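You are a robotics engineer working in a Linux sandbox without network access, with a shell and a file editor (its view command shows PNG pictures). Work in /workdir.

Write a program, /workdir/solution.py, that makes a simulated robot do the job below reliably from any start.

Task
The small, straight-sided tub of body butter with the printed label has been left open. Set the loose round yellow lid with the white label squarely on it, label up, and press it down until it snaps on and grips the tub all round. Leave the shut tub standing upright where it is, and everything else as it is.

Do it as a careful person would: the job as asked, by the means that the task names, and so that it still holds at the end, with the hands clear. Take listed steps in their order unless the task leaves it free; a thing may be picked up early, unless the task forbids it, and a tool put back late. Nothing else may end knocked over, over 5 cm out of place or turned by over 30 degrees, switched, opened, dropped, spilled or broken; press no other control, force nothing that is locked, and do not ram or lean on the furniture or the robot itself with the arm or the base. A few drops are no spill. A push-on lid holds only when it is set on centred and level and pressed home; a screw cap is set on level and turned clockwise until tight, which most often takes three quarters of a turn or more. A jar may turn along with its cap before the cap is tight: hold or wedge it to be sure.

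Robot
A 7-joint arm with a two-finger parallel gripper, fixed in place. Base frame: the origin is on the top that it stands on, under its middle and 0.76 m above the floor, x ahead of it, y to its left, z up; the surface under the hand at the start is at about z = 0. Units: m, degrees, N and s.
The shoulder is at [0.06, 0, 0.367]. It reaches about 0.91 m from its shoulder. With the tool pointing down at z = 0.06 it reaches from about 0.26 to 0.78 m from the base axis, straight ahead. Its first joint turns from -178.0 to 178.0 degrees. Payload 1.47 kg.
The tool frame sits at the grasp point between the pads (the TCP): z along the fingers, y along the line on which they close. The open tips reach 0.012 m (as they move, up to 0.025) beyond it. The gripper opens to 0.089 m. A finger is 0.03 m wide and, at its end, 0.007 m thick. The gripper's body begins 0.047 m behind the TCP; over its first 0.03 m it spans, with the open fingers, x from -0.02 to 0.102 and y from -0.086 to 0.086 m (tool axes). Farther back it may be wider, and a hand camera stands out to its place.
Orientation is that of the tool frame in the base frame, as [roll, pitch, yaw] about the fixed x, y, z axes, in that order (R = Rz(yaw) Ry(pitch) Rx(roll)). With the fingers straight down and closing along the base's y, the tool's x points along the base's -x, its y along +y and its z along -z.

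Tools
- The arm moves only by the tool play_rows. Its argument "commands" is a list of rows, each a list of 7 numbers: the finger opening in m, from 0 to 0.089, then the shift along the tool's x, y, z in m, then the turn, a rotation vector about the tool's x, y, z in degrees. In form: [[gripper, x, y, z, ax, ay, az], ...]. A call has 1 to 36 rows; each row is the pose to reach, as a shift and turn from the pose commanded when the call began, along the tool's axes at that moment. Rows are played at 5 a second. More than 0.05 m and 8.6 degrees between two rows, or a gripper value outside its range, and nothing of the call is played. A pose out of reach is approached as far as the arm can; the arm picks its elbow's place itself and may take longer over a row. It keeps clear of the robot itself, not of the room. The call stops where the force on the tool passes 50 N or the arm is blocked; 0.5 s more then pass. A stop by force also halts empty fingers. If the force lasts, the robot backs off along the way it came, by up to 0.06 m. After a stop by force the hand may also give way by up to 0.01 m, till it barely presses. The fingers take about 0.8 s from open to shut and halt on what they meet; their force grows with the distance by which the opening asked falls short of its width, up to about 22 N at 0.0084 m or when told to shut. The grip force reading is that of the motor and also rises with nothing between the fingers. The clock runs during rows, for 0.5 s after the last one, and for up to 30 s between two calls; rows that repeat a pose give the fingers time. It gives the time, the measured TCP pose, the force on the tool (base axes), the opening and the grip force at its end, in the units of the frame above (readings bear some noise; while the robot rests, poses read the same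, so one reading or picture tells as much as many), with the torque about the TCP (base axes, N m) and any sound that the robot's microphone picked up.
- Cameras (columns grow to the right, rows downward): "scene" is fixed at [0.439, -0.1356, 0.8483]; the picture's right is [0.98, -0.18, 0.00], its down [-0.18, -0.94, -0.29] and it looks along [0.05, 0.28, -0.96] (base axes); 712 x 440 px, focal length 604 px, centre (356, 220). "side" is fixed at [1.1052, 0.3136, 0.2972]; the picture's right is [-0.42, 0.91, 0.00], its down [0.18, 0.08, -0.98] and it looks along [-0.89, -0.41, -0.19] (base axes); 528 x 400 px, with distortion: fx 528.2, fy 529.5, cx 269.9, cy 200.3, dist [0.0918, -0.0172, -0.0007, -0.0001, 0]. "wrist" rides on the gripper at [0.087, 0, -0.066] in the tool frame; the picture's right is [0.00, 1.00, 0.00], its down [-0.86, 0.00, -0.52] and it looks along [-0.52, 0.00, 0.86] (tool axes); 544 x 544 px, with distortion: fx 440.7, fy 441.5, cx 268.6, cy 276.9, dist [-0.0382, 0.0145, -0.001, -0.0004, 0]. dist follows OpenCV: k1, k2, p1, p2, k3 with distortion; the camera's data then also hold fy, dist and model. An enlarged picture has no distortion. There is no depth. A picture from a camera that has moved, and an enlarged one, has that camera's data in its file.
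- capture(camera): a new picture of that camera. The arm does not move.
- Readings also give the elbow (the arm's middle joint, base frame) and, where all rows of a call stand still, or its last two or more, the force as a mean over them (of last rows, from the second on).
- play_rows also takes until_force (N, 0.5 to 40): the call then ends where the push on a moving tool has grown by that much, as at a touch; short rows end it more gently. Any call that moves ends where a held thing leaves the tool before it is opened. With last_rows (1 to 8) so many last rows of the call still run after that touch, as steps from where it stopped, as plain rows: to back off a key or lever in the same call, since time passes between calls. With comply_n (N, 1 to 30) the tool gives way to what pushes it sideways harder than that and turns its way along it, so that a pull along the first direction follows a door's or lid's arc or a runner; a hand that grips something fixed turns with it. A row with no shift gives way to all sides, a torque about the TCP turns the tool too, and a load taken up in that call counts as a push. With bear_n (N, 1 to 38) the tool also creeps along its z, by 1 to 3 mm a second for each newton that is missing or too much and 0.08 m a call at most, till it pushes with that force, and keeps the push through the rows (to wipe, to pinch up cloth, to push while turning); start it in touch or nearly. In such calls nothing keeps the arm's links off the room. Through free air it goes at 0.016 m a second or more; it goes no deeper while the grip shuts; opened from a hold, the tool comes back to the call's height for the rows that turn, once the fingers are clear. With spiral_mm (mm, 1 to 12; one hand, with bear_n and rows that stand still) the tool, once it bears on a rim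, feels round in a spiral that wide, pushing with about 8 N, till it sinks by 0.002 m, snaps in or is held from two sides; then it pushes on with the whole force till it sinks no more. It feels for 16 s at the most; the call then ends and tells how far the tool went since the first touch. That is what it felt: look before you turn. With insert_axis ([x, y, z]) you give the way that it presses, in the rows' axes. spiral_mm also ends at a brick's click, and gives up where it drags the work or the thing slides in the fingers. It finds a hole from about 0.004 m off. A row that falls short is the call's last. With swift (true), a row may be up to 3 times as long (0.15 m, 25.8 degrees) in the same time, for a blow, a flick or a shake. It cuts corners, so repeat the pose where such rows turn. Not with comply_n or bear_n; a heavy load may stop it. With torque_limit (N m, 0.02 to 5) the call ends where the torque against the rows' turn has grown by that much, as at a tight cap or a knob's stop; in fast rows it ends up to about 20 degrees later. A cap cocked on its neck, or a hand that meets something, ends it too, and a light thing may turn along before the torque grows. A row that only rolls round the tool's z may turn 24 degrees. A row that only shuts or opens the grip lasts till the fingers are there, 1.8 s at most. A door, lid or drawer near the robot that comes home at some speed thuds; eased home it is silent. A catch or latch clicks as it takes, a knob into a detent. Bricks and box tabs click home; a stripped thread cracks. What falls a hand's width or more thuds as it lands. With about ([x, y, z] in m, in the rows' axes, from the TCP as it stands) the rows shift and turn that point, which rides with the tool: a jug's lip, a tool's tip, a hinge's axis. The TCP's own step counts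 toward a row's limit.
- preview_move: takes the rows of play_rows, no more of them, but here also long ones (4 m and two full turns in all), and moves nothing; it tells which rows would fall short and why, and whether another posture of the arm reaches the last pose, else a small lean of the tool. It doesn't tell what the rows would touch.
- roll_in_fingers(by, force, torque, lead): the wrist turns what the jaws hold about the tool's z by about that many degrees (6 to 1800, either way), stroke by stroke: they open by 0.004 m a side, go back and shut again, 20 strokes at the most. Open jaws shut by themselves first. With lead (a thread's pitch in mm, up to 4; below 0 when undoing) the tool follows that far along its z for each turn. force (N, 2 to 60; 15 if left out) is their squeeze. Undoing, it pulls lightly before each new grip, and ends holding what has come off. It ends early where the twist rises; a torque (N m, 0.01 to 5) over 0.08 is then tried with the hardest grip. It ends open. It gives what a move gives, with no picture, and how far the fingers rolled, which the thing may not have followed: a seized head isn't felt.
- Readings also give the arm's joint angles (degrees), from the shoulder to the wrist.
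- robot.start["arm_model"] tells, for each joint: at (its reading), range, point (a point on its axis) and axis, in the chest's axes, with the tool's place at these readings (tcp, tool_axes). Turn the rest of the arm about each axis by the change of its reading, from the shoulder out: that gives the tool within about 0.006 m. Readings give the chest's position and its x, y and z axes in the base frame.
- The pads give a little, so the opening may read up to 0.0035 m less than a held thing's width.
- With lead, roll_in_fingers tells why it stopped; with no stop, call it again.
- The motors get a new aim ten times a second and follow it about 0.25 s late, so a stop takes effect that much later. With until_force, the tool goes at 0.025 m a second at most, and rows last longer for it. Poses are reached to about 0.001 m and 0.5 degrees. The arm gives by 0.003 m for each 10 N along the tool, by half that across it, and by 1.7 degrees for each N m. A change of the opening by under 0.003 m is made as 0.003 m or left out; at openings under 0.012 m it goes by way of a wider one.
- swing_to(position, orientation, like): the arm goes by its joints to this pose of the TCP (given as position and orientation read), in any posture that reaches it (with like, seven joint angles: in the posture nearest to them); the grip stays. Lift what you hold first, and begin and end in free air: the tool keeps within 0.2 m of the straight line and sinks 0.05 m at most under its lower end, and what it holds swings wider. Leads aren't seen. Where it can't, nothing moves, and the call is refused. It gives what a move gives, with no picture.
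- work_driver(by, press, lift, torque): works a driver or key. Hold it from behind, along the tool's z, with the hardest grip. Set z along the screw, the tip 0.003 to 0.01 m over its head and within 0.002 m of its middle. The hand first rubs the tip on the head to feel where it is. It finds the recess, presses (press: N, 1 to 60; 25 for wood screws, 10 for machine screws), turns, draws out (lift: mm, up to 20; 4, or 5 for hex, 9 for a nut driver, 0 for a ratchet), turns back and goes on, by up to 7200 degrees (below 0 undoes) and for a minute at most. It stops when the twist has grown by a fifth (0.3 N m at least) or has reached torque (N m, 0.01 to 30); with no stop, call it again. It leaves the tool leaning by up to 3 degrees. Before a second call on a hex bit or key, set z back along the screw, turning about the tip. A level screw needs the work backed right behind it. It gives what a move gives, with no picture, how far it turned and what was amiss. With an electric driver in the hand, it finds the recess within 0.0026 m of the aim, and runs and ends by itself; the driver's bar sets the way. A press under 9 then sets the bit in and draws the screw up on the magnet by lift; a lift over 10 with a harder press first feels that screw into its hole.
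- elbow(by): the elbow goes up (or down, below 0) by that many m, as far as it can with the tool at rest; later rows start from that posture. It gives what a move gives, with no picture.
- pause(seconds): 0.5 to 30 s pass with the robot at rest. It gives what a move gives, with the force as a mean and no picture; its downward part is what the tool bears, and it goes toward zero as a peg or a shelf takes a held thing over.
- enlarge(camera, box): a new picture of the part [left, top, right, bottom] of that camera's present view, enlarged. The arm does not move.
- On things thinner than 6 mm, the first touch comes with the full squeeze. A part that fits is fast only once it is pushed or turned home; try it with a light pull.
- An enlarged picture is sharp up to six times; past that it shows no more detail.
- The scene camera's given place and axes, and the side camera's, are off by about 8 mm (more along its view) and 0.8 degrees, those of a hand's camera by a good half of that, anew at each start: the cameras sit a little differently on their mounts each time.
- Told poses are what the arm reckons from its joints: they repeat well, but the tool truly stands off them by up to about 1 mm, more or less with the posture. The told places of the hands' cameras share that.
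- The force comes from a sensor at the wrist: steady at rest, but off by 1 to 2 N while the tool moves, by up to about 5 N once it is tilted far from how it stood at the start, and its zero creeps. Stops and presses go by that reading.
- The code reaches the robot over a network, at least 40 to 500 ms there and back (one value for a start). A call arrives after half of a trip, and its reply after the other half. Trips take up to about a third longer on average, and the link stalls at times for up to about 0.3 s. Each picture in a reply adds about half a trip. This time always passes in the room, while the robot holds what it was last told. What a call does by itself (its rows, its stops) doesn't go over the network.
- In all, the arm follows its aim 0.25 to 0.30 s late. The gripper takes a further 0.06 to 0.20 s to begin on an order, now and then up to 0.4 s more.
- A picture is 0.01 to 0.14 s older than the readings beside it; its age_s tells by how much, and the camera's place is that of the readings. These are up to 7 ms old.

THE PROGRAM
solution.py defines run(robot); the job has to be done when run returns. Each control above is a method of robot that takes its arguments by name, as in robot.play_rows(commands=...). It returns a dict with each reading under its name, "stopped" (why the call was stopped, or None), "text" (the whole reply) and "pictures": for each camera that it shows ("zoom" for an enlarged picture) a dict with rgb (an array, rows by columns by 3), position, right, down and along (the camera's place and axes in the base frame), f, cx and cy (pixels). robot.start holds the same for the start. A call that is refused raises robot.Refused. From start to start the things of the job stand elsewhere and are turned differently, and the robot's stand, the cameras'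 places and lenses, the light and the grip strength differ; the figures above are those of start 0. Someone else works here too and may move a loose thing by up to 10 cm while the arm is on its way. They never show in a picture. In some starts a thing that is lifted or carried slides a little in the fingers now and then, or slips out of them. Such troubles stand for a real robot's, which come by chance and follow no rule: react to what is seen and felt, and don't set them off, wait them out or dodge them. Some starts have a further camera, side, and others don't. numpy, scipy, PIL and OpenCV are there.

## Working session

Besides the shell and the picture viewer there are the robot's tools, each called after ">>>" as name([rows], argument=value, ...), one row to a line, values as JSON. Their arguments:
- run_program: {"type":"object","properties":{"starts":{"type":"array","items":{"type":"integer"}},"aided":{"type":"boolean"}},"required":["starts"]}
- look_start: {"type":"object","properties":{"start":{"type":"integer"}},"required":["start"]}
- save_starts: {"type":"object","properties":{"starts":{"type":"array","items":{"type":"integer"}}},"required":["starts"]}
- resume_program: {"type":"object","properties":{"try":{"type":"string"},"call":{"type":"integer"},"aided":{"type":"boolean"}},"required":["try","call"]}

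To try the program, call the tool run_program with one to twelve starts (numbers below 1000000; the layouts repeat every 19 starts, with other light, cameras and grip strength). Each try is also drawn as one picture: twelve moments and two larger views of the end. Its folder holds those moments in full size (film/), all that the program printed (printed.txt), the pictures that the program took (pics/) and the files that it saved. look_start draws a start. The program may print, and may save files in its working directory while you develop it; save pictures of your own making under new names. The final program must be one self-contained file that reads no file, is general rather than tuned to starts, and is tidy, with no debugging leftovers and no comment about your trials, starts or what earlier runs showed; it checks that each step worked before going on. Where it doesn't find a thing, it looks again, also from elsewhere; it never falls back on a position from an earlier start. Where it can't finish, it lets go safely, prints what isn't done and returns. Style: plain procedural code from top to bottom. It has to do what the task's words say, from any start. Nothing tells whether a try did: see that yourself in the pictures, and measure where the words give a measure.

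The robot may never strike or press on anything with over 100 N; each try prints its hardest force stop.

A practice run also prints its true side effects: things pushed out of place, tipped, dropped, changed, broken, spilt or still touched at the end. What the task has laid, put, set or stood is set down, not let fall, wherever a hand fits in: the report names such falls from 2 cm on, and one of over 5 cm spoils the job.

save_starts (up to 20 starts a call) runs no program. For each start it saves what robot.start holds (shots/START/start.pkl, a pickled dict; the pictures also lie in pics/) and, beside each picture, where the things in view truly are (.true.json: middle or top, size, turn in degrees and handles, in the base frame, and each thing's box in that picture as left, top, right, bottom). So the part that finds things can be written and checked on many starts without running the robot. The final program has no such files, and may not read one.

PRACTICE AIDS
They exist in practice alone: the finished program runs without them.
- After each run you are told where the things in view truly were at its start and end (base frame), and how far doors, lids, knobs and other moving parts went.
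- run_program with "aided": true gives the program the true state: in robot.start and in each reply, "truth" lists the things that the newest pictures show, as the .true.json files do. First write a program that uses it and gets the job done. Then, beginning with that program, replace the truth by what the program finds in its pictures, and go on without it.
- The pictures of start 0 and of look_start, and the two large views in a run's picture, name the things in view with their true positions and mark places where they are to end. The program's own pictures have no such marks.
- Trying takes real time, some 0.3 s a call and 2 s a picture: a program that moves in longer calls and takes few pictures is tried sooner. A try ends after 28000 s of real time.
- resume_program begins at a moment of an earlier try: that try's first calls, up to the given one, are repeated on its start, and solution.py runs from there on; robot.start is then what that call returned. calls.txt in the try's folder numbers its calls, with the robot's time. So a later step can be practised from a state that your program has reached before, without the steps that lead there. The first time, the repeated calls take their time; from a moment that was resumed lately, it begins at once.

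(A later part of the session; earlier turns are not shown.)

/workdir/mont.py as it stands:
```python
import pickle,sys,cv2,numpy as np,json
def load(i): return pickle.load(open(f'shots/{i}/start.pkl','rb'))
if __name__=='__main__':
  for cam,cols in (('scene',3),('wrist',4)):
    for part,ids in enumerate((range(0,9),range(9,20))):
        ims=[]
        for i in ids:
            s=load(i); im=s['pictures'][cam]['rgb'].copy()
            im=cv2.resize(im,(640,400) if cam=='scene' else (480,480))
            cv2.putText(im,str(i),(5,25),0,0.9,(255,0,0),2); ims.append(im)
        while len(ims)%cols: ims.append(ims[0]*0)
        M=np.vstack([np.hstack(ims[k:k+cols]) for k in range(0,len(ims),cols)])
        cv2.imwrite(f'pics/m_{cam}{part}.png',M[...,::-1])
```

View /workdir/pics/m_wrist0.png

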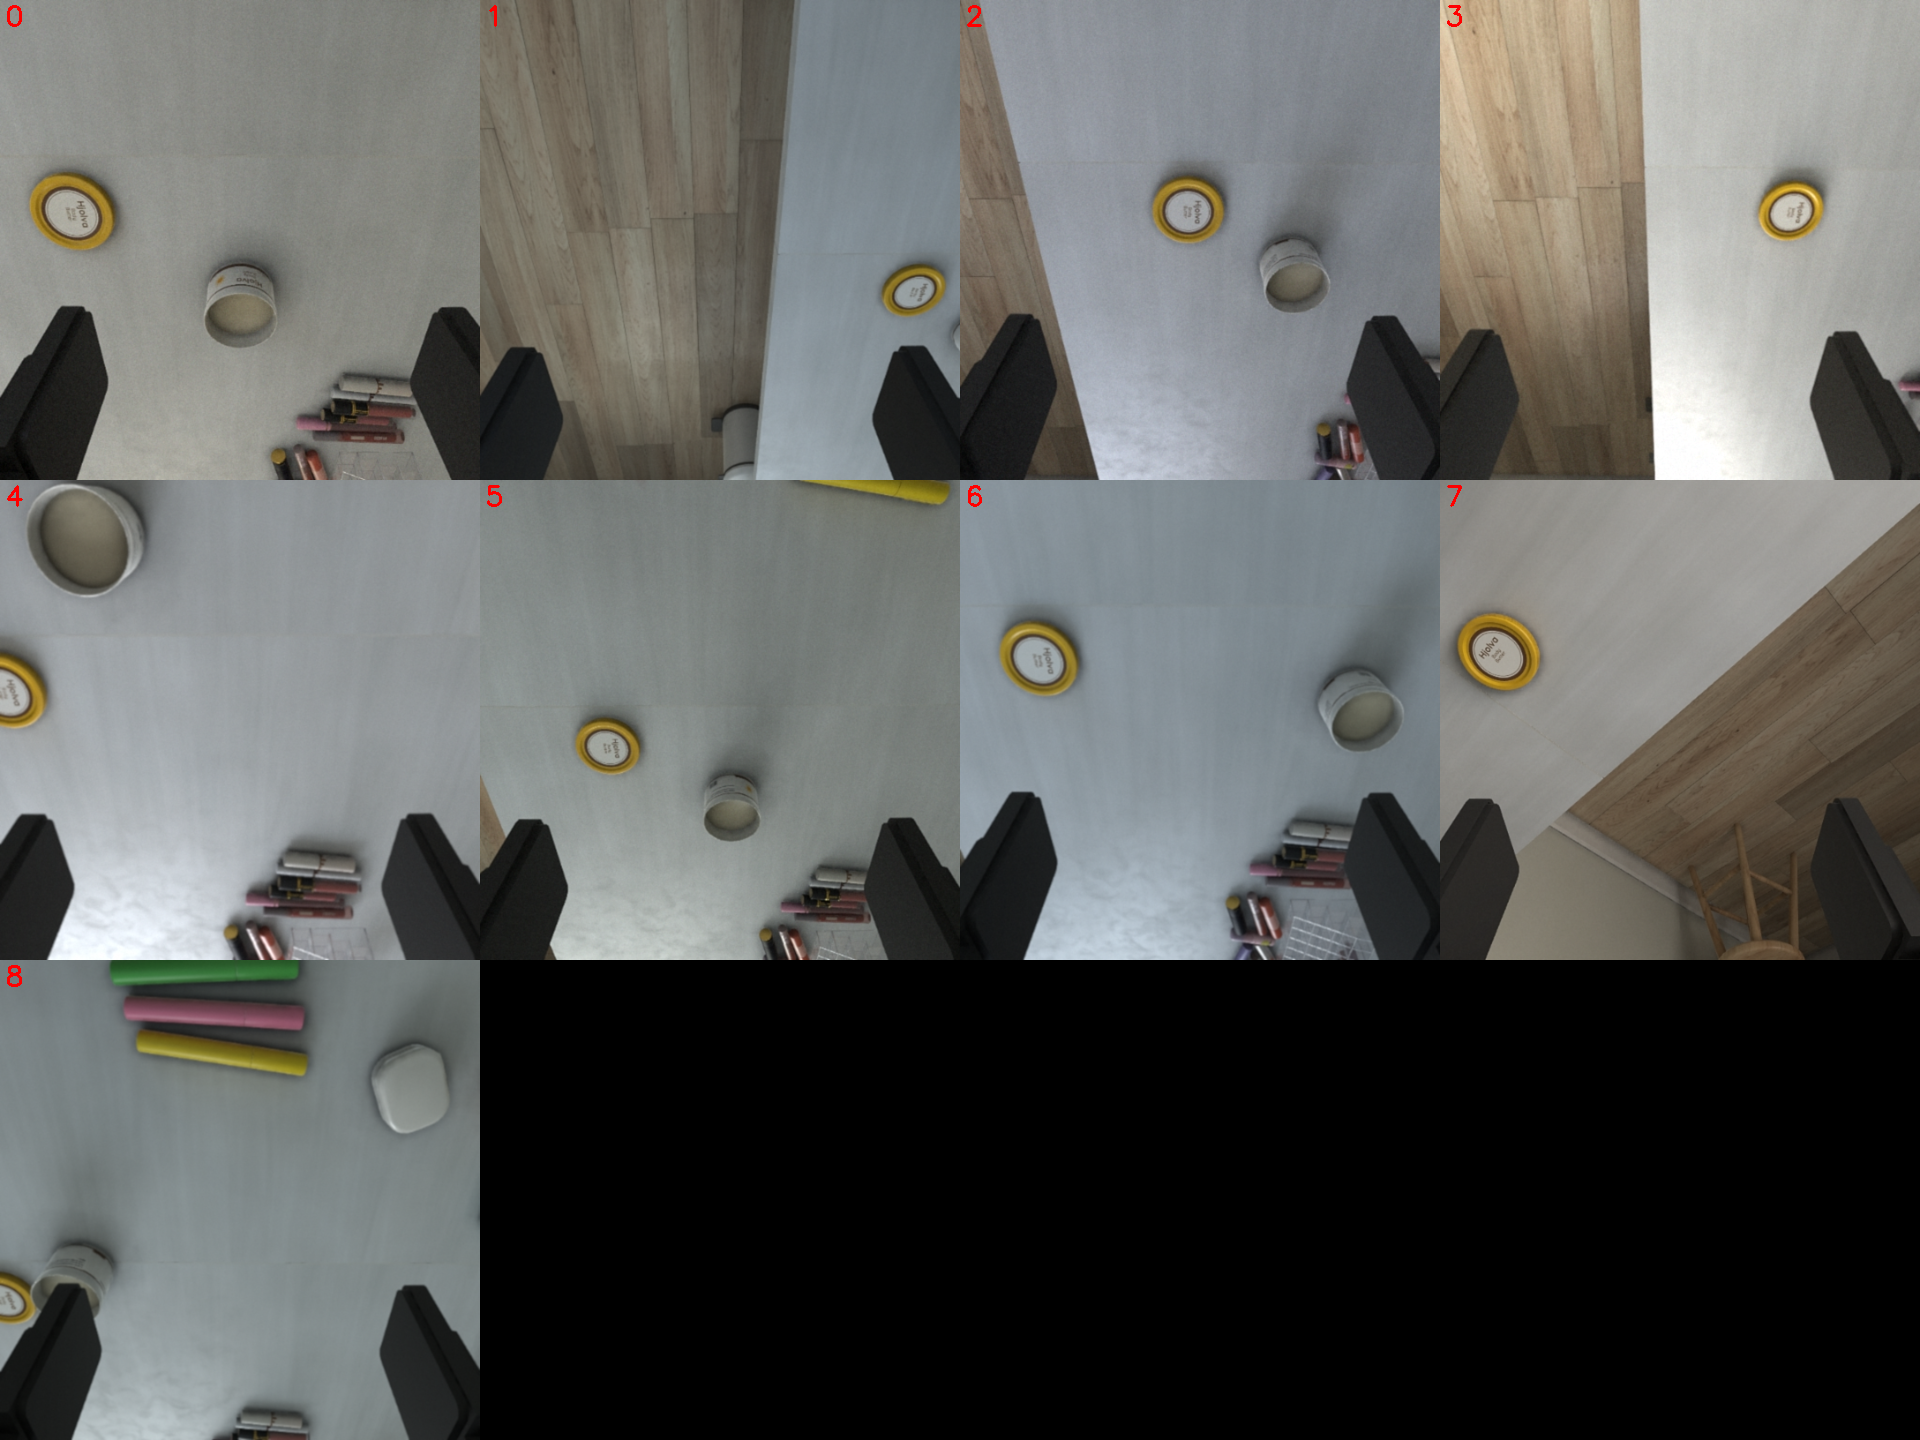

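```bash
cd /workdir; python3 - <<'E'
import json,glob
for i in (8,9,10,13,16,18):
    print(i)
    for t in json.load(open(f'shots/{i}/pics/000_scene.true.json'))['things']:
        if 'lid' in t['name'] or 'butter' in t['name'] or 'dish' in t['name']: print('   ',t)
from mont import load
for i in range(20):
    s=load(i); w=s['pictures']['wrist']
    print(i,s['joint angles'],s['chest position'],s['opening'],w['f'],w['cx'],w['cy'],w['rgb'].shape,(w['position']-s['position']).round(4),w['along'],s['pictures']['scene']['f'],s['pictures']['scene']['rgb'].shape, s['pictures']['scene'].get('dist'))
E
```

```text
8
    {'name': 'body butter', 'centre': [0.457, 0.115, 0.025], 'size': [0.064, 0.064, 0.049], 'yaw': 44.0, 'tilt': 0, 'foot_top_z': [0.0, 0.049], 'box': [326, 311, 377, 365]}
    {'name': 'white earphone case lid', 'centre': [0.275, 0.4, 0.021], 'handles': [[0.285, 0.379, 0.019]], 'moves': 'turns', 'axis': [-0.91, -0.42, 0.0], 'pivot': [0.265, 0.421, 0.013], 'now': -0.0, 'shut_open': [0.0, 115.0], 'box': [547, 195, 591, 239]}
    {'name': 'cream pot lid', 'centre': [0.193, 0.538, 0.075], 'size': [0.07, 0.07, 0.008], 'yaw': 0.0, 'tilt': 0, 'foot_top_z': [0.071, 0.079], 'box': [657, 123, 712, 176]}
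    {'name': 'lilac pill case lid', 'centre': [0.272, 0.548, 0.062], 'handles': [[0.274, 0.53, 0.061]], 'moves': 'turns', 'axis': [-0.99, -0.1, 0.0], 'pivot': [0.27, 0.566, 0.055], 'now': -0.0, 'shut_open': [0.0, 115.0], 'box': [676, 189, 712, 234]}
    {'name': 'small white dish', 'centre': [0.08, 0.381, 0.015], 'size': [0.085, 0.083, 0.03], 'yaw': 0.0, 'tilt': 0, 'foot_top_z': [0.0, 0.03]}
9
    {'name': 'body butter', 'centre': [0.31, 0.071, 0.025], 'size': [0.064, 0.064, 0.049], 'yaw': 98.0, 'tilt': 0, 'foot_top_z': [0.0, 0.049], 'box': [350, 290, 396, 343]}
    {'name': 'small white dish', 'centre': [0.271, -0.323, 0.015], 'size': [0.085, 0.083, 0.03], 'yaw': 135.0, 'tilt': 0, 'foot_top_z': [0.0, 0.03]}
    {'name': 'white earphone case lid', 'centre': [0.124, -0.194, 0.021], 'handles': [[0.132, -0.173, 0.019]], 'moves': 'turns', 'axis': [0.94, -0.34, 0.0], 'pivot': [0.116, -0.217, 0.013], 'now': -0.0, 'shut_open': [0.0, 115.0]}
10
    {'name': 'body butter', 'centre': [0.451, 0.083, 0.025], 'size': [0.064, 0.064, 0.049], 'yaw': 113.0, 'tilt': 0, 'foot_top_z': [0.0, 0.049], 'box': [318, 281, 365, 328]}
    {'name': 'white earphone case lid', 'centre': [0.325, 0.4, 0.021], 'handles': [[0.335, 0.379, 0.019]], 'moves': 'turns', 'axis': [-0.91, -0.42, 0.0], 'pivot': [0.315, 0.421, 0.013], 'now': -0.0, 'shut_open': [0.0, 115.0], 'box': [559, 352, 597, 397]}
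    {'name': 'lilac pill case lid', 'centre': [0.322, 0.548, 0.062], 'handles': [[0.324, 0.53, 0.061]], 'moves': 'turns', 'axis': [-0.99, -0.1, 0.0], 'pivot': [0.32, 0.566, 0.055], 'now': -0.0, 'shut_open': [0.0, 115.0]}
    {'name': 'cream pot lid', 'centre': [0.243, 0.538, 0.075], 'size': [0.07, 0.07, 0.008], 'yaw': 0.0, 'tilt': 0, 'foot_top_z': [0.071, 0.079]}
    {'name': 'pink keepsake box lid', 'centre': [0.327, 0.548, 0.038], 'handles': [[0.327, 0.522, 0.035]], 'moves': 'turns', 'axis': [-1.0, 0.0, 0.0], 'pivot': [0.327, 0.574, 0.027], 'now': -0.0, 'shut_open': [0.0, 115.0], 'box': [650, 433, 661, 440]}
13
    {'name': 'body butter', 'centre': [0.496, 0.262, 0.025], 'size': [0.064, 0.064, 0.049], 'yaw': -177.0, 'tilt': 0, 'foot_top_z': [0.0, 0.049], 'box': [403, 294, 450, 342]}
    {'name': 'lid', 'centre': [0.06, 0.52, 0.128], 'size': [0.028, 0.028, 0.018], 'yaw': 15.0, 'tilt': 0, 'foot_top_z': [0.119, 0.137], 'box': [636, 24, 660, 47]}
    {'name': 'small white dish', 'centre': [0.18, 0.439, 0.015], 'size': [0.085, 0.083, 0.03], 'yaw': 0.0, 'tilt': 0, 'foot_top_z': [0.0, 0.03], 'box': [536, 107, 592, 159]}
    {'name': 'cream pot lid', 'centre': [0.293, 0.538, 0.075], 'size': [0.07, 0.07, 0.008], 'yaw': 0.0, 'tilt': 0, 'foot_top_z': [0.071, 0.079], 'box': [615, 174, 667, 228]}
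16
    {'name': 'body butter', 'centre': [0.674, 0.148, 0.025], 'size': [0.064, 0.064, 0.049], 'yaw': -58.0, 'tilt': 0, 'foot_top_z': [0.0, 0.049], 'box': [332, 324, 374, 367]}
    {'name': 'white earphone case lid', 'centre': [0.375, 0.35, 0.021], 'handles': [[0.385, 0.329, 0.019]], 'moves': 'turns', 'axis': [-0.91, -0.42, 0.0], 'pivot': [0.365, 0.371, 0.013], 'now': -0.0, 'shut_open': [0.0, 115.0], 'box': [495, 177, 528, 213]}
    {'name': 'small white dish', 'centre': [0.18, 0.374, 0.015], 'size': [0.085, 0.083, 0.03], 'yaw': 0.0, 'tilt': 0, 'foot_top_z': [0.0, 0.03], 'box': [520, 69, 570, 115]}
    {'name': 'cream pot lid', 'centre': [0.293, 0.488, 0.075], 'size': [0.07, 0.07, 0.008], 'yaw': 0.0, 'tilt': 0, 'foot_top_z': [0.071, 0.079], 'box': [591, 130, 640, 180]}
18
    {'name': 'body butter', 'centre': [0.309, 0.104, 0.025], 'size': [0.064, 0.064, 0.049], 'yaw': 1.0, 'tilt': 0, 'foot_top_z': [0.0, 0.049], 'box': [300, 232, 337, 275]}
    {'name': 'cream pot lid', 'centre': [0.243, 0.538, 0.075], 'size': [0.07, 0.07, 0.008], 'yaw': 0.0, 'tilt': 0, 'foot_top_z': [0.071, 0.079], 'box': [555, 203, 602, 245]}
    {'name': 'white earphone case lid', 'centre': [0.325, 0.4, 0.021], 'handles': [[0.335, 0.379, 0.019]], 'moves': 'turns', 'axis': [-0.91, -0.42, 0.0], 'pivot': [0.315, 0.421, 0.013], 'now': -0.0, 'shut_open': [0.0, 115.0], 'box': [472, 258, 506, 293]}
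    {'name': 'lilac pill case lid', 'centre': [0.322, 0.548, 0.062], 'handles': [[0.324, 0.53, 0.061]], 'moves': 'turns', 'axis': [-0.99, -0.1, 0.0], 'pivot': [0.32, 0.566, 0.055], 'now': -0.0, 'shut_open': [0.0, 115.0], 'box': [571, 255, 599, 290]}
0 [-69.0, 31.1, 89.5, 129.4, -38.2, 56.8, -136.2] [0.0, 0.0, 0.3669] 0.0887 440.7 268.6 276.9 (544, 544, 3) [-0.0864  0.      0.0666] [ 0.5176 -0.0012 -0.8556] 604.4 (440, 712, 3) None
1 [-47.1, -12.1, 6.4, 134.6, 1.6, 57.4, 138.3] [0.0001, -0.0001, 0.3671] 0.0887 440.7 268.6 276.9 (544, 544, 3) [-0.0863 -0.0003  0.0668] [ 5.185e-01  6.000e-04 -8.550e-01] 604.4 (440, 712, 3) None
2 [77.3, -36.1, -71.6, 132.8, -38.0, 65.7, -152.5] [0.0001, -0.0, 0.3669] 0.0888 440.7 268.6 276.9 (544, 544, 3) [-0.0861  0.0002  0.0671] [ 0.518  -0.0023 -0.8553] 604.4 (440, 712, 3) None
3 [-104.5, -53.4, 68.0, 126.2, 48.5, 83.6, 124.4] [-0.0001, -0.0001, 0.367] 0.0888 440.7 268.6 276.9 (544, 544, 3) [-0.0864 -0.0002  0.0671] [ 5.177e-01 -5.000e-04 -8.556e-01] 568.4 (440, 712, 3) None
4 [2.6, 8.1, 25.5, 121.8, -4.5, 50.9, -149.3] [-0.0, -0.0, 0.3671] 0.0887 440.7 268.6 276.9 (544, 544, 3) [-0.0864  0.0001  0.0669] [ 5.17e-01 -7.00e-04 -8.56e-01] 579.6 (440, 712, 3) None
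5 [57.7, -31.8, -29.3, 147.9, -17.1, 61.6, -139.1] [0.0001, -0.0, 0.367] 0.0887 440.7 268.6 276.9 (544, 544, 3) [-0.0864  0.0007  0.067 ] [ 0.5164 -0.0043 -0.8563] 604.4 (440, 712, 3) None
6 [-68.3, 30.4, 90.8, 123.3, -34.9, 62.1, -139.2] [-0.0001, 0.0001, 0.367] 0.0888 440.7 268.6 276.9 (544, 544, 3) [-0.0864  0.0003  0.0665] [ 0.5168  0.0009 -0.8561] 494.2 (440, 712, 3) None
7 [64.4, -7.0, 6.7, 134.9, 1.0, 52.1, -109.6] [0.0, 0.0001, 0.3671] 0.0888 440.7 268.6 276.9 (544, 544, 3) [-0.0861 -0.0002  0.0668] [ 5.169e-01  8.000e-04 -8.560e-01] 604.4 (440, 712, 3) None
8 [44.4, -13.7, 5.6, 148.0, 1.7, 45.5, -131.3] [0.0001, 0.0, 0.3669] 0.0889 440.7 268.6 276.9 (544, 544, 3) [-0.0863  0.      0.0665] [ 5.208e-01  3.000e-04 -8.536e-01] 604.4 (440, 712, 3) None
9 [-98.9, -54.2, 75.2, 131.9, 53.8, 76.4, 128.9] [0.0001, -0.0, 0.367] 0.0888 440.7 268.6 276.9 (544, 544, 3) [-0.0862  0.      0.0668] [ 5.167e-01  8.000e-04 -8.562e-01] 604.4 (440, 712, 3) None
10 [45.3, 3.1, 5.7, 114.1, -0.4, 62.7, -128.8] [-0.0002, -0.0001, 0.3671] 0.0888 440.7 268.6 276.9 (544, 544, 3) [-0.0857  0.      0.0659] [ 0.5168  0.0013 -0.8561] 604.4 (440, 712, 3) None
11 [-103.8, -53.7, 69.2, 127.3, 49.4, 82.4, 124.7] [-0.0002, -0.0, 0.367] 0.0887 440.7 268.6 276.9 (544, 544, 3) [-0.0863  0.0001  0.067 ] [ 5.170e-01 -7.000e-04 -8.559e-01] 604.4 (440, 712, 3) None
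12 [-18.6, 4.4, -8.1, 124.1, 1.0, 51.5, 152.8] [-0.0, -0.0002, 0.367] 0.089 440.7 268.6 276.9 (544, 544, 3) [-0.0866  0.0002  0.0664] [ 5.213e-01 -1.000e-04 -8.534e-01] 525.9 (440, 712, 3) None
13 [61.3, -17.8, 6.8, 141.0, 2.5, 56.6, -113.6] [-0.0, 0.0, 0.367] 0.0887 440.7 268.6 276.9 (544, 544, 3) [-0.0863  0.0002  0.0671] [ 5.173e-01  8.000e-04 -8.558e-01] 604.4 (440, 712, 3) None
14 [88.6, 61.2, -111.4, 127.2, 54.7, 87.9, 136.4] [0.0001, 0.0, 0.3671] 0.0888 440.7 268.6 276.9 (544, 544, 3) [-0.0866 -0.0001  0.0669] [ 5.160e-01  7.000e-04 -8.566e-01] 604.4 (440, 712, 3) None
15 [3.0, 8.1, 25.2, 121.8, -4.4, 50.9, -149.3] [-0.0, -0.0, 0.3668] 0.0888 440.7 268.6 276.9 (544, 544, 3) [-0.0865  0.      0.0669] [ 5.174e-01  2.000e-04 -8.558e-01] 604.4 (440, 712, 3) None
16 [45.0, -24.8, 6.9, 147.7, 3.2, 57.2, -130.7] [-0.0001, 0.0002, 0.3669] 0.0888 440.7 268.6 276.9 (544, 544, 3) [-0.086   0.0002  0.067 ] [ 0.5186 -0.002  -0.855 ] 548.2 (440, 712, 3) None
17 [-47.3, -12.0, 16.0, 127.9, 3.7, 63.7, 146.7] [0.0002, -0.0002, 0.3668] 0.0888 440.7 268.6 276.9 (544, 544, 3) [-0.0865 -0.0001  0.0668] [ 5.188e-01  2.000e-04 -8.549e-01] 604.4 (440, 712, 3) None
18 [56.3, -0.3, 6.0, 133.3, 0.0, 47.1, -117.9] [0.0001, -0.0, 0.367] 0.0888 440.7 268.6 276.9 (544, 544, 3) [-0.0865 -0.0002  0.067 ] [ 0.5171  0.0013 -0.8559] 506.7 (440, 712, 3) None
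19 [-48.3, -17.5, 7.6, 139.5, 2.6, 57.8, 137.6] [0.0002, -0.0001, 0.367] 0.0888 440.7 268.6 276.9 (544, 544, 3) [-0.087   0.0002  0.0667] [ 5.167e-01 -2.000e-04 -8.561e-01] 604.4 (440, 712, 3) None
```

```bash
cd /workdir; python3 - <<'E'
from mont import *
ims=[]
for i in (1,7,9,15,17,18):
    s=load(i); im=s['pictures']['side']['rgb'].copy(); im=cv2.resize(im,(634,480)); cv2.putText(im,str(i),(5,25),0,0.9,(255,0,0),2); ims.append(im)
    print(i,s['pictures']['side']['position'])
cv2.imwrite('pics/m_side.png',np.vstack([np.hstack(ims[:3]),np.hstack(ims[3:])])[...,::-1])
E
```

```text
1 [ 0.7357 -0.7339  0.3554]
7 [ 0.6629 -0.2913  0.46  ]
9 [0.4283 0.698  0.3213]
15 [-0.2364  0.6455  0.3029]
17 [0.9425 0.2808 0.2928]
18 [1.0291 0.3204 0.3299]
```

View /workdir/pics/m_side.png

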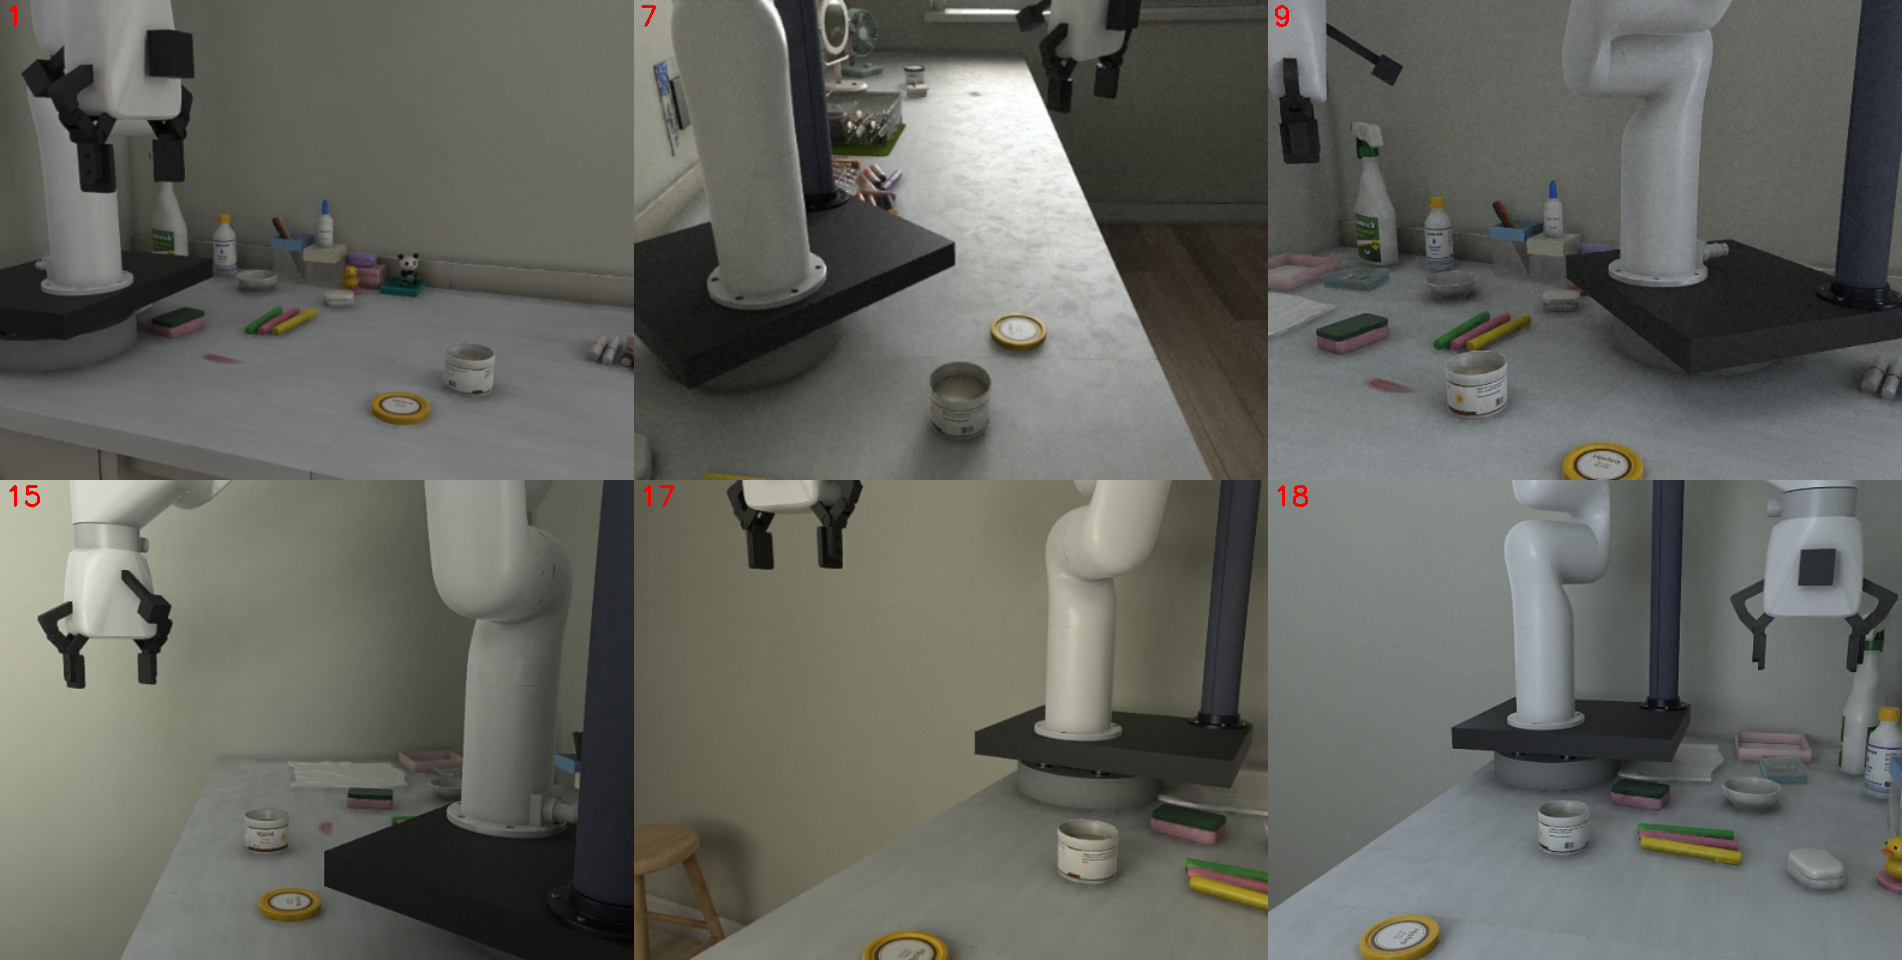

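```bash
cd /workdir; cat > solution.py <<'E'
import numpy as np, pickle
from scipy.spatial.transform import Rotation as Rot

def pose(r):
    return np.array(r["position"],float), Rot.from_euler("xyz", r["orientation"], degrees=True)
def down(yaw): return Rot.from_euler("xyz",[180,0,yaw],degrees=True)
LOG=[]
def move(robot, r, p, R, grip, step=0.04, **kw):
    p0,R0=pose(r)
    d=R0.inv().apply(np.array(p)-p0); w=(R0.inv()*R).as_rotvec(degrees=True)
    n=int(max(1,np.ceil(np.linalg.norm(d)/step),np.ceil(np.linalg.norm(w)/8)))
    rows=[[grip,*(d*k/n),*(w*k/n)] for k in range(1,n+1)]
    rows=[[float(v) for v in x] for x in rows]
    r=robot.play_rows(commands=rows,**kw)
    print('--',np.round(p,4),kw,list(r['pictures']));print(r['text'])
    LOG.append(r)
    return r
def run(robot):
    r=robot.start
    T={t['name']:t for t in r['truth']}
    lid=np.array(T['lid']['centre']);tub=np.array(T['body butter']['centre'])
    R=down(180)
    r=move(robot,r,[tub[0],tub[1],0.2],R,0.089)
    print(r.keys())
    r=move(robot,r,[tub[0],tub[1],0.12],R,0.089)
    r=move(robot,r,[tub[0],tub[1],0.08],R,0.089)
    r=move(robot,r,[lid[0],lid[1],0.12],R,0.089)
    r=move(robot,r,[lid[0],lid[1],0.06],R,0.089)
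    z=robot.enlarge(camera='side',box=[150,280,350,400]); print(z['text'])
    r=move(robot,r,[lid[0],lid[1],0.035],R,0.082)
    r=move(robot,r,[lid[0],lid[1],0.01],R,0.082,until_force=3)
    z=robot.enlarge(camera='side',box=[150,280,290,380])
    p,_=pose(r)
    r=move(robot,r,p+[0,0,0.006],R,0.082)
    p,_=pose(r)
    r=move(robot,r,p,R,0.06)
    z=robot.enlarge(camera='side',box=[150,280,290,380])
    r=move(robot,r,p+[0,0,0.06],R,0.06)
    z=robot.enlarge(camera='side',box=[150,220,290,320])
    r=move(robot,r,p+[0,0,0.14],R,0.06)
    r=move(robot,r,[tub[0],tub[1],0.16],R,0.06)
    r=move(robot,r,[tub[0],tub[1],0.12],R,0.06)
    r=move(robot,r,[tub[0],tub[1],0.09],R,0.06)
    r=move(robot,r,[tub[0],tub[1],0.04],R,0.06,until_force=3)
    z=robot.enlarge(camera='side',box=[220,290,360,400])
    r=robot.play_rows(commands=[[0.06,0,0,0,0,0,0]]*10,bear_n=15);print(r['text']);LOG.append(r)
    z=robot.enlarge(camera='side',box=[220,290,360,400])
    r=robot.play_rows(commands=[[0.06,0,0,0,0,0,0]]*10,bear_n=30);print(r['text']);LOG.append(r)
    z=robot.enlarge(camera='side',box=[220,290,360,400])
    p,_=pose(r)
    r=move(robot,r,p,R,0.089)
    r=move(robot,r,p+[0,0,0.06],R,0.089)
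    z=robot.enlarge(camera='side',box=[220,290,360,400])
    pickle.dump(LOG,open('log.pkl','wb'))
E
cat > geo.py <<'E'
import numpy as np
def ray(c,u,v):
    d=c['right']*(u-c['cx'])/c['f']+c['down']*(v-c['cy'])/c['f']+c['along']; return d/np.linalg.norm(d)
def onz(c,u,v,z):
    d=ray(c,u,v); return c['position']+d*(z-c['position'][2])/d[2]
E
python3 - <<'E'
from mont import *; from geo import *
for i,pts in ((18,[(174,128),(351,139)]),(10,[(323,32),(499,158)]),(15,[(347,374),(459,182),(617,264)])):
    c=load(i)['pictures']['scene']
    for u,v in pts:
        print(i,[onz(c,u*712/640,v*440/400,z).round(3) for z in (0.07,0.09,0.11)])
E
```

```text
18 [array([ 0.106, -0.145,  0.07 ]), array([ 0.118, -0.137,  0.09 ]), array([ 0.13 , -0.128,  0.11 ])]
18 [array([0.111, 0.222, 0.07 ]), array([0.123, 0.221, 0.09 ]), array([0.135, 0.22 , 0.11 ])]
10 [array([ 0.135, -0.151,  0.07 ]), array([ 0.144, -0.145,  0.09 ]), array([ 0.152, -0.139,  0.11 ])]
10 [array([0.136, 0.19 , 0.07 ]), array([0.145, 0.187, 0.09 ]), array([0.153, 0.185, 0.11 ])]
15 [array([0.139, 0.229, 0.07 ]), array([0.138, 0.232, 0.09 ]), array([0.137, 0.236, 0.11 ])]
15 [array([ 0.13 , -0.133,  0.07 ]), array([ 0.129, -0.12 ,  0.09 ]), array([ 0.128, -0.107,  0.11 ])]
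15 [array([-0.138, -0.126,  0.07 ]), array([-0.132, -0.113,  0.09 ]), array([-0.126, -0.101,  0.11 ])]
```

>>> run_program(starts=[0], aided=true)

```text
start 0: the program ran to its end; ended at 33 s after 27 calls; force stops 0; side effects: none; picture: runs/002_start0/film.png
truly, at the start (base frame, m): body butter middle [0.632, 0.113, 0.025], turned -90.0 degrees; lid middle [0.55, -0.03, 0.005], turned 0.0 degrees; highlighter middle [0.3, 0.206, 0.008], turned 172.0 degrees; highlighter middle [0.274, 0.2, 0.008], turned 177.0 degrees; yellow highlighter cap middle [0.307, 0.251, 0.007], turned 172.0 degrees; highlighter middle [0.248, 0.194, 0.008], turned -178.0 degrees; pink highlighter cap middle [0.277, 0.246, 0.007], turned 177.0 degrees; green highlighter cap middle [0.247, 0.24, 0.007], turned -178.0 degrees; white earphone case lid middle [0.325, 0.35, 0.021], turned to -0.0 degrees (shut 0.0, open 115.0); white earphone case middle [0.325, 0.35, 0.007], turned 25.0 degrees; crusted cream lip oil cap middle [0.765, 0.259, 0.008], turned 171.0 degrees; crusted white lip tint cap middle [0.784, 0.261, 0.006], turned 172.0 degrees; crusted cream lip oil middle [0.769, 0.283, 0.008], turned 171.0 degrees; long red black-cap lip gloss cap middle [0.808, 0.265, 0.008], turned 173.0 degrees; sponge middle [0.13, 0.12, 0.013]; crusted white lip tint middle [0.788, 0.287, 0.006], turned 172.0 degrees
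truly, at the end (base frame, m): body butter middle [0.633, 0.115, 0.025], turned -90.0 degrees; lid middle [0.633, 0.115, 0.048], turned 0.0 degrees; crusted white lip tint cap middle [0.784, 0.261, 0.006], turned 172.0 degrees; long red black-cap lip gloss cap middle [0.808, 0.265, 0.008], turned 173.0 degrees; short pink black-cap lip gloss cap middle [0.822, 0.248, 0.008], turned 173.0 degrees; pink-cap lip gloss cap middle [0.84, 0.234, 0.007], turned 176.0 degrees; frosted-cap lip tint cap middle [0.858, 0.253, 0.009], turned 176.0 degrees; short pink black-cap lip gloss middle [0.825, 0.272, 0.008], turned 173.0 degrees; pink-cap lip gloss middle [0.842, 0.262, 0.007], turned 176.0 degrees; frosted-cap lip tint middle [0.86, 0.277, 0.009], turned 176.0 degrees; black lipstick middle [0.915, 0.168, 0.01], turned -76.0 degrees; flower-cap lip gloss cap middle [0.927, 0.2, 0.007], turned 106.0 degrees; coral and pink lip tint middle [0.935, 0.22, 0.008], turned -71.0 degrees; black lipstick cap middle [0.946, 0.175, 0.01], turned -76.0 degrees; flower-cap lip gloss middle [0.948, 0.206, 0.007], turned 106.0 degrees; highlighter middle [0.3, 0.206, 0.008], turned 172.0 degrees
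truly, parts that move: white earphone case lid turns from 0 (shut) to 115 (open) degrees: -0 at the start, -0 to -0 on the way, -0 at the end
[0.0, 1.0, 0.0], [0.0, 0.0, 1.0]]
-- [0.632 0.113 0.04 ] {'until_force': 3} []
time: 23.1
position: [0.6322, 0.1128, 0.0648]
orientation: [180.0, 0.1, -179.9]
force: [-0.2, 0.2, 0.4]
ft_torque: [-0.01, -0.05, 0.0]
opening: 0.072
grasp_force: 22.3
joint angles: [-29.1, 59.6, 49.3, 95.8, -55.7, 52.3, -136.9]
elbow: [0.315, -0.096, 0.4861]
joints allow a turn about the tool's z of: [360.0, -40.0]
chest position: [0.0, 0.0, 0.3669]
chest axes: [[1.0, 0.0, 0.0], [0.0, 1.0, 0.0], [0.0, 0.0, 1.0]]
stopped in row 2: the force on the tool changed by as much as was asked; the commanded pose now lies on the row's line, as far along as the tool got
time: 26.2
position: [0.6339, 0.1133, 0.0636]
orientation: [-180.0, 0.4, -179.9]
force: [-3.8, -1.8, 14.6]
mean force: [-3.75, -1.83, 13.53]
ft_torque: [-0.05, 0.06, -0.01]
opening: 0.072
grasp_force: 21.9
joint angles: [-28.8, 59.7, 49.0, 95.6, -56.0, 51.9, -136.7]
elbow: [0.3159, -0.096, 0.4851]
joints allow a turn about the tool's z of: [360.0, -40.0]
chest position: [-0.0001, 0.0, 0.3669]
chest axes: [[1.0, 0.0, 0.0003], [0.0, 1.0, 0.0001], [-0.0003, -0.0001, 1.0]]
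heard: snap
time: 29.4
position: [0.6347, 0.1141, 0.0231]
orientation: [-180.0, 0.3, 179.9]
force: [0.0, -0.6, 8.7]
mean force: [-1.13, -0.78, 13.99]
ft_torque: [0.13, -0.08, 0.07]
opening: 0.0732
grasp_force: 19.7
joint angles: [-26.4, 64.0, 45.6, 93.3, -58.3, 48.9, -135.7]
elbow: [0.3269, -0.09, 0.4619]
joints allow a turn about the tool's z of: [360.0, -40.0]
chest position: [0.0, 0.0, 0.3669]
chest axes: [[1.0, 0.0001, 0.0002], [-0.0001, 1.0, 0.0], [-0.0002, 0.0, 1.0]]
-- [0.6347 0.1141 0.0231] {} []
time: 31.2
position: [0.6316, 0.1123, 0.0165]
orientation: [-179.7, -0.3, 179.8]
force: [0.2, 0.2, -0.1]
ft_torque: [-0.03, 0.02, 0.0]
opening: 0.0887
grasp_force: 0.0
joint angles: [-26.0, 64.6, 45.0, 93.0, -58.2, 49.1, -135.7]
elbow: [0.3281, -0.0901, 0.4591]
joints allow a turn about the tool's z of: [360.0, -40.0]
chest position: [0.0, 0.0, 0.3669]
chest axes: [[1.0, 0.0, 0.0], [0.0, 1.0, 0.0], [0.0, 0.0, 1.0]]
-- [0.6347 0.1141 0.0831] {} []
time: 32.4
position: [0.634, 0.1139, 0.0833]
orientation: [179.9, -0.1, -179.8]
force: [-0.2, 0.2, -0.4]
ft_torque: [-0.03, -0.01, -0.01]
opening: 0.0887
grasp_force: 0.2
joint angles: [-29.1, 57.4, 49.9, 95.8, -53.1, 53.5, -138.3]
elbow: [0.3113, -0.094, 0.496]
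joints allow a turn about the tool's z of: [360.0, -40.0]
chest position: [0.0, 0.0, 0.3669]
chest axes: [[1.0, 0.0, 0.0], [0.0, 1.0, 0.0], [0.0, 0.0, 1.0]]
```

```bash
cd /workdir; ls runs/002_start0 runs/002_start0/pics runs/002_start0/film; cat runs/002_start0/calls.txt; grep -v -e chest -e elbow -e 'joint' runs/002_start0/printed.txt | head -170
```

```text
runs/002_start0:
calls.txt
film
film.png
log.pkl
pics
printed.txt
solution.py

runs/002_start0/film:
00_0s.png
01_6s.png
02_6s.png
03_11s.png
04_11s.png
05_17s.png
06_17s.png
07_23s.png
08_23s.png
09_29s.png
10_29s.png
11_33s.png

runs/002_start0/pics:
000_scene.json
000_scene.png
000_side.json
000_side.png
000_wrist.json
000_wrist.png
007_zoom.json
007_zoom.png
011_zoom.json
011_zoom.png
014_zoom.json
014_zoom.png
016_zoom.json
016_zoom.png
024_zoom.json
024_zoom.png
026_zoom.json
026_zoom.png
029_zoom.json
029_zoom.png
032_zoom.json
032_zoom.png
1 1.5 s play_rows
2 2.7 s play_rows
3 3.7 s play_rows
4 5.6 s play_rows
5 6.8 s play_rows
6 7.1 s enlarge
7 8.7 s play_rows
8 10.7 s play_rows
9 11.0 s enlarge
10 12.1 s play_rows
11 13.6 s play_rows
12 13.9 s enlarge
13 15.2 s play_rows
14 15.5 s enlarge
15 16.8 s play_rows
16 18.8 s play_rows
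17 19.8 s play_rows
18 20.9 s play_rows
19 23.1 s play_rows
20 23.3 s enlarge
21 26.2 s play_rows
22 26.5 s enlarge
23 29.4 s play_rows
24 29.7 s enlarge
25 31.2 s play_rows
26 32.4 s play_rows
27 32.7 s enlarge
-- [0.632 0.113 0.2  ] {} []
time: 1.5
position: [0.632, 0.1132, 0.1998]
orientation: [-180.0, -0.2, 179.9]
force: [0.1, 0.0, -0.4]
ft_torque: [-0.01, -0.01, -0.01]
opening: 0.0887
grasp_force: 0.1
-- [0.632 0.113 0.12 ] {} []
time: 2.7
position: [0.6322, 0.1131, 0.1199]
orientation: [-179.9, 0.0, 179.9]
force: [0.1, -0.1, 0.2]
ft_torque: [0.02, 0.01, 0.0]
opening: 0.0887
grasp_force: 0.0
-- [0.632 0.113 0.08 ] {} []
time: 3.7
position: [0.6323, 0.113, 0.0809]
orientation: [-180.0, 0.1, -179.5]
force: [-0.7, 0.0, -0.4]
ft_torque: [0.0, -0.1, 0.01]
opening: 0.0887
grasp_force: 0.0
-- [ 0.55 -0.03  0.12] {} []
time: 5.6
position: [0.5487, -0.03, 0.1189]
orientation: [179.9, 0.1, 180.0]
force: [0.2, -0.1, -0.8]
ft_torque: [0.02, 0.05, 0.0]
opening: 0.0887
grasp_force: 0.1
-- [ 0.55 -0.03  0.06] {} []
time: 6.8
position: [0.5505, -0.0297, 0.0601]
orientation: [-180.0, 0.0, 180.0]
force: [-0.5, 0.1, -0.4]
ft_torque: [-0.02, -0.06, 0.0]
opening: 0.0887
grasp_force: 0.0
2.65 times; it has an f, cx and cy of its own
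-- [ 0.55  -0.03   0.035] {} []
time: 8.7
position: [0.5499, -0.0303, 0.0356]
orientation: [-180.0, 0.1, 179.5]
force: [0.2, -0.2, -0.6]
ft_torque: [0.03, 0.02, -0.01]
opening: 0.0821
grasp_force: 0.0
-- [ 0.55 -0.03  0.01] {'until_force': 3} []
time: 10.7
position: [0.5502, -0.03, 0.0146]
orientation: [180.0, 0.0, 180.0]
force: [-0.6, -0.2, 2.0]
ft_torque: [-0.03, 0.02, 0.01]
opening: 0.0821
grasp_force: 1.0
stopped in row 1: the force on the tool changed by as much as was asked; the commanded pose now lies on the row's line, as far along as the tool got
-- [ 0.5502 -0.03    0.0206] {} []
time: 12.1
position: [0.5499, -0.0302, 0.0197]
orientation: [180.0, 0.1, 180.0]
force: [0.1, 0.0, -0.4]
ft_torque: [0.0, 0.03, -0.01]
opening: 0.0821
grasp_force: 0.1
-- [ 0.5499 -0.0302  0.0197] {} []
time: 13.6
position: [0.5502, -0.0302, 0.02]
orientation: [180.0, 0.1, 180.0]
force: [0.0, 0.0, 0.2]
ft_torque: [0.01, -0.01, -0.01]
opening: 0.072
grasp_force: 21.8
-- [ 0.5499 -0.0302  0.0797] {} []
time: 15.2
position: [0.5495, -0.0302, 0.0804]
orientation: [179.9, -0.1, 180.0]
force: [0.1, -0.1, -0.5]
ft_torque: [0.01, 0.0, 0.0]
opening: 0.072
grasp_force: 21.9
-- [ 0.5499 -0.0302  0.1597] {} []
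time: 16.8
position: [0.5497, -0.0301, 0.1591]
orientation: [179.9, -0.2, 180.0]
force: [-0.1, -0.2, -0.5]
ft_torque: [0.03, -0.02, 0.0]
opening: 0.072
grasp_force: 22.1
-- [0.632 0.113 0.16 ] {} []
time: 18.8
position: [0.6329, 0.1131, 0.1593]
orientation: [180.0, 0.0, -179.9]
force: [-0.4, -0.2, -0.1]
ft_torque: [0.03, -0.05, 0.01]
opening: 0.072
grasp_force: 21.9
-- [0.632 0.113 0.12 ] {} []
time: 19.8
position: [0.6323, 0.1136, 0.1207]
orientation: [180.0, 0.1, -179.9]
force: [0.4, 0.1, -0.2]
ft_torque: [0.0, 0.06, 0.01]
opening: 0.072
grasp_force: 22.2
-- [0.632 0.113 0.09 ] {} []
time: 20.9
position: [0.6314, 0.1126, 0.0903]
orientation: [180.0, 0.1, -179.9]
force: [-0.6, -0.6, 0.1]
ft_torque: [0.1, -0.09, -0.01]
opening: 0.072
grasp_force: 22.3
-- [0.632 0.113 0.04 ] {'until_force': 3} []
time: 23.1
position: [0.6322, 0.1128, 0.0648]
orientation: [180.0, 0.1, -179.9]
force: [-0.2, 0.2, 0.4]
ft_torque: [-0.01, -0.05, 0.0]
opening: 0.072
grasp_force: 22.3
stopped in row 2: the force on the tool changed by as much as was asked; the commanded pose now lies on the row's line, as far along as the tool got
time: 26.2
position: [0.6339, 0.1133, 0.0636]
orientation: [-180.0, 0.4, -179.9]
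force: [-3.8, -1.8, 14.6]
mean force: [-3.75, -1.83, 13.53]
ft_torque: [-0.05, 0.06, -0.01]
opening: 0.072
grasp_force: 21.9
heard: snap
time: 29.4
position: [0.6347, 0.1141, 0.0231]
orientation: [-180.0, 0.3, 179.9]
force: [0.0, -0.6, 8.7]
mean force: [-1.13, -0.78, 13.99]
ft_torque: [0.13, -0.08, 0.07]
opening: 0.0732
grasp_force: 19.7
-- [0.6347 0.1141 0.0231] {} []
time: 31.2
position: [0.6316, 0.1123, 0.0165]
orientation: [-179.7, -0.3, 179.8]
force: [0.2, 0.2, -0.1]
ft_torque: [-0.03, 0.02, 0.0]
opening: 0.0887
grasp_force: 0.0
-- [0.6347 0.1141 0.0831] {} []
time: 32.4
position: [0.634, 0.1139, 0.0833]
orientation: [179.9, -0.1, -179.8]
force: [-0.2, 0.2, -0.4]
ft_torque: [-0.03, -0.01, -0.01]
opening: 0.0887
grasp_force: 0.2
```

View /workdir/runs/002_start0/film.png

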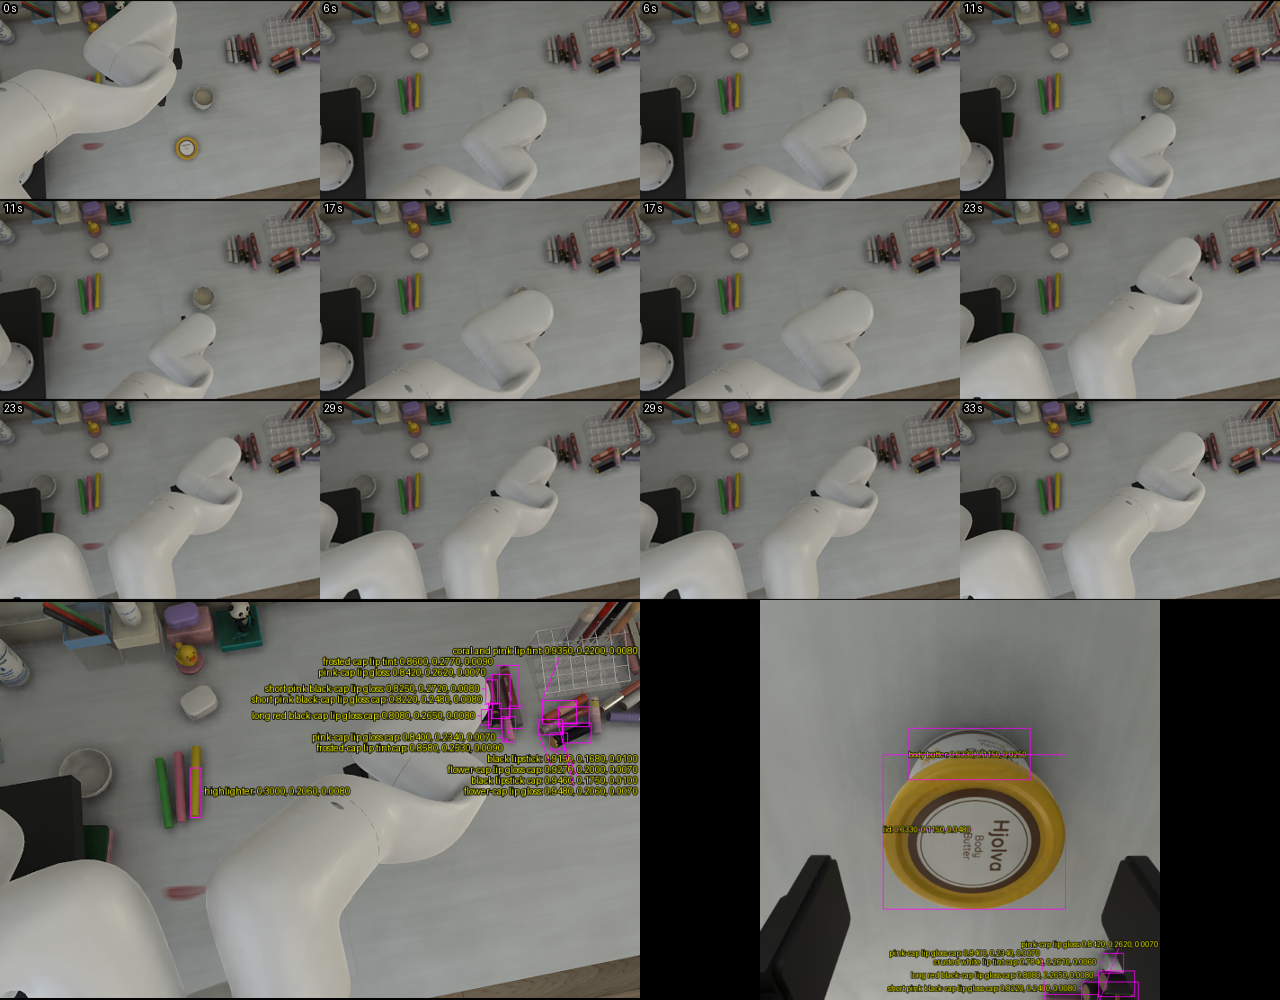

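```bash
cd /workdir; cat > tile.py <<'E'
import sys,cv2,numpy as np,os
def tile(ims,out,cols=4,w=480,labels=None):
    res=[]
    H=max(int(round(im.shape[0]*w/im.shape[1])) for im in ims)
    for k,im in enumerate(ims):
        h=int(round(im.shape[0]*w/im.shape[1])); t=np.zeros((H,w,3),np.uint8); t[:h]=cv2.resize(im,(w,h),interpolation=cv2.INTER_AREA if im.shape[1]>w else cv2.INTER_CUBIC)
        if labels: cv2.putText(t,labels[k],(5,18),0,0.55,(0,0,255),2)
        res.append(t)
    while len(res)%cols: res.append(res[0]*0)
    cv2.imwrite(out,np.vstack([np.hstack(res[k:k+cols]) for k in range(0,len(res),cols)]))
if __name__=='__main__':
    out,cols,w,*fs=sys.argv[1:]
    tile([cv2.imread(f) for f in fs],out,int(cols),int(w),[os.path.basename(f) if 'runs' not in f else f.split('/')[1][:14]+' '+os.path.basename(f)[:9] for f in fs])
E
python3 tile.py pics/t.png 4 480 runs/002_start0/pics/*zoom.png; python3 -c "
import pickle
L=pickle.load(open('runs/002_start0/log.pkl','rb'))
for r in L[-4:-2]: print({k:v for k,v in r.items() if k not in('text','truth')})"
```

```text
{'stopped': None, 'time': 26.2, 'position': [0.6339, 0.1133, 0.0636], 'orientation': [-180.0, 0.4, -179.9], 'force': [-3.8, -1.8, 14.6], 'mean force': [-3.75, -1.83, 13.53], 'ft_torque': [-0.05, 0.06, -0.01], 'opening': 0.072, 'grasp_force': 21.9, 'joint angles': [-28.8, 59.7, 49.0, 95.6, -56.0, 51.9, -136.7], 'elbow': [0.3159, -0.096, 0.4851], "joints allow a turn about the tool's z of": [360.0, -40.0], 'chest position': [-0.0001, 0.0, 0.3669], 'chest axes': [[1.0, 0.0, 0.0003], [0.0, 1.0, 0.0001], [-0.0003, -0.0001, 1.0]], 'heard': 'snap', 'pictures': {}}
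{'stopped': None, 'time': 29.4, 'position': [0.6347, 0.1141, 0.0231], 'orientation': [-180.0, 0.3, 179.9], 'force': [0.0, -0.6, 8.7], 'mean force': [-1.13, -0.78, 13.99], 'ft_torque': [0.13, -0.08, 0.07], 'opening': 0.0732, 'grasp_force': 19.7, 'joint angles': [-26.4, 64.0, 45.6, 93.3, -58.3, 48.9, -135.7], 'elbow': [0.3269, -0.09, 0.4619], "joints allow a turn about the tool's z of": [360.0, -40.0], 'chest position': [0.0, 0.0, 0.3669], 'chest axes': [[1.0, 0.0001, 0.0002], [-0.0001, 1.0, 0.0], [-0.0002, 0.0, 1.0]], 'pictures': {}}
```

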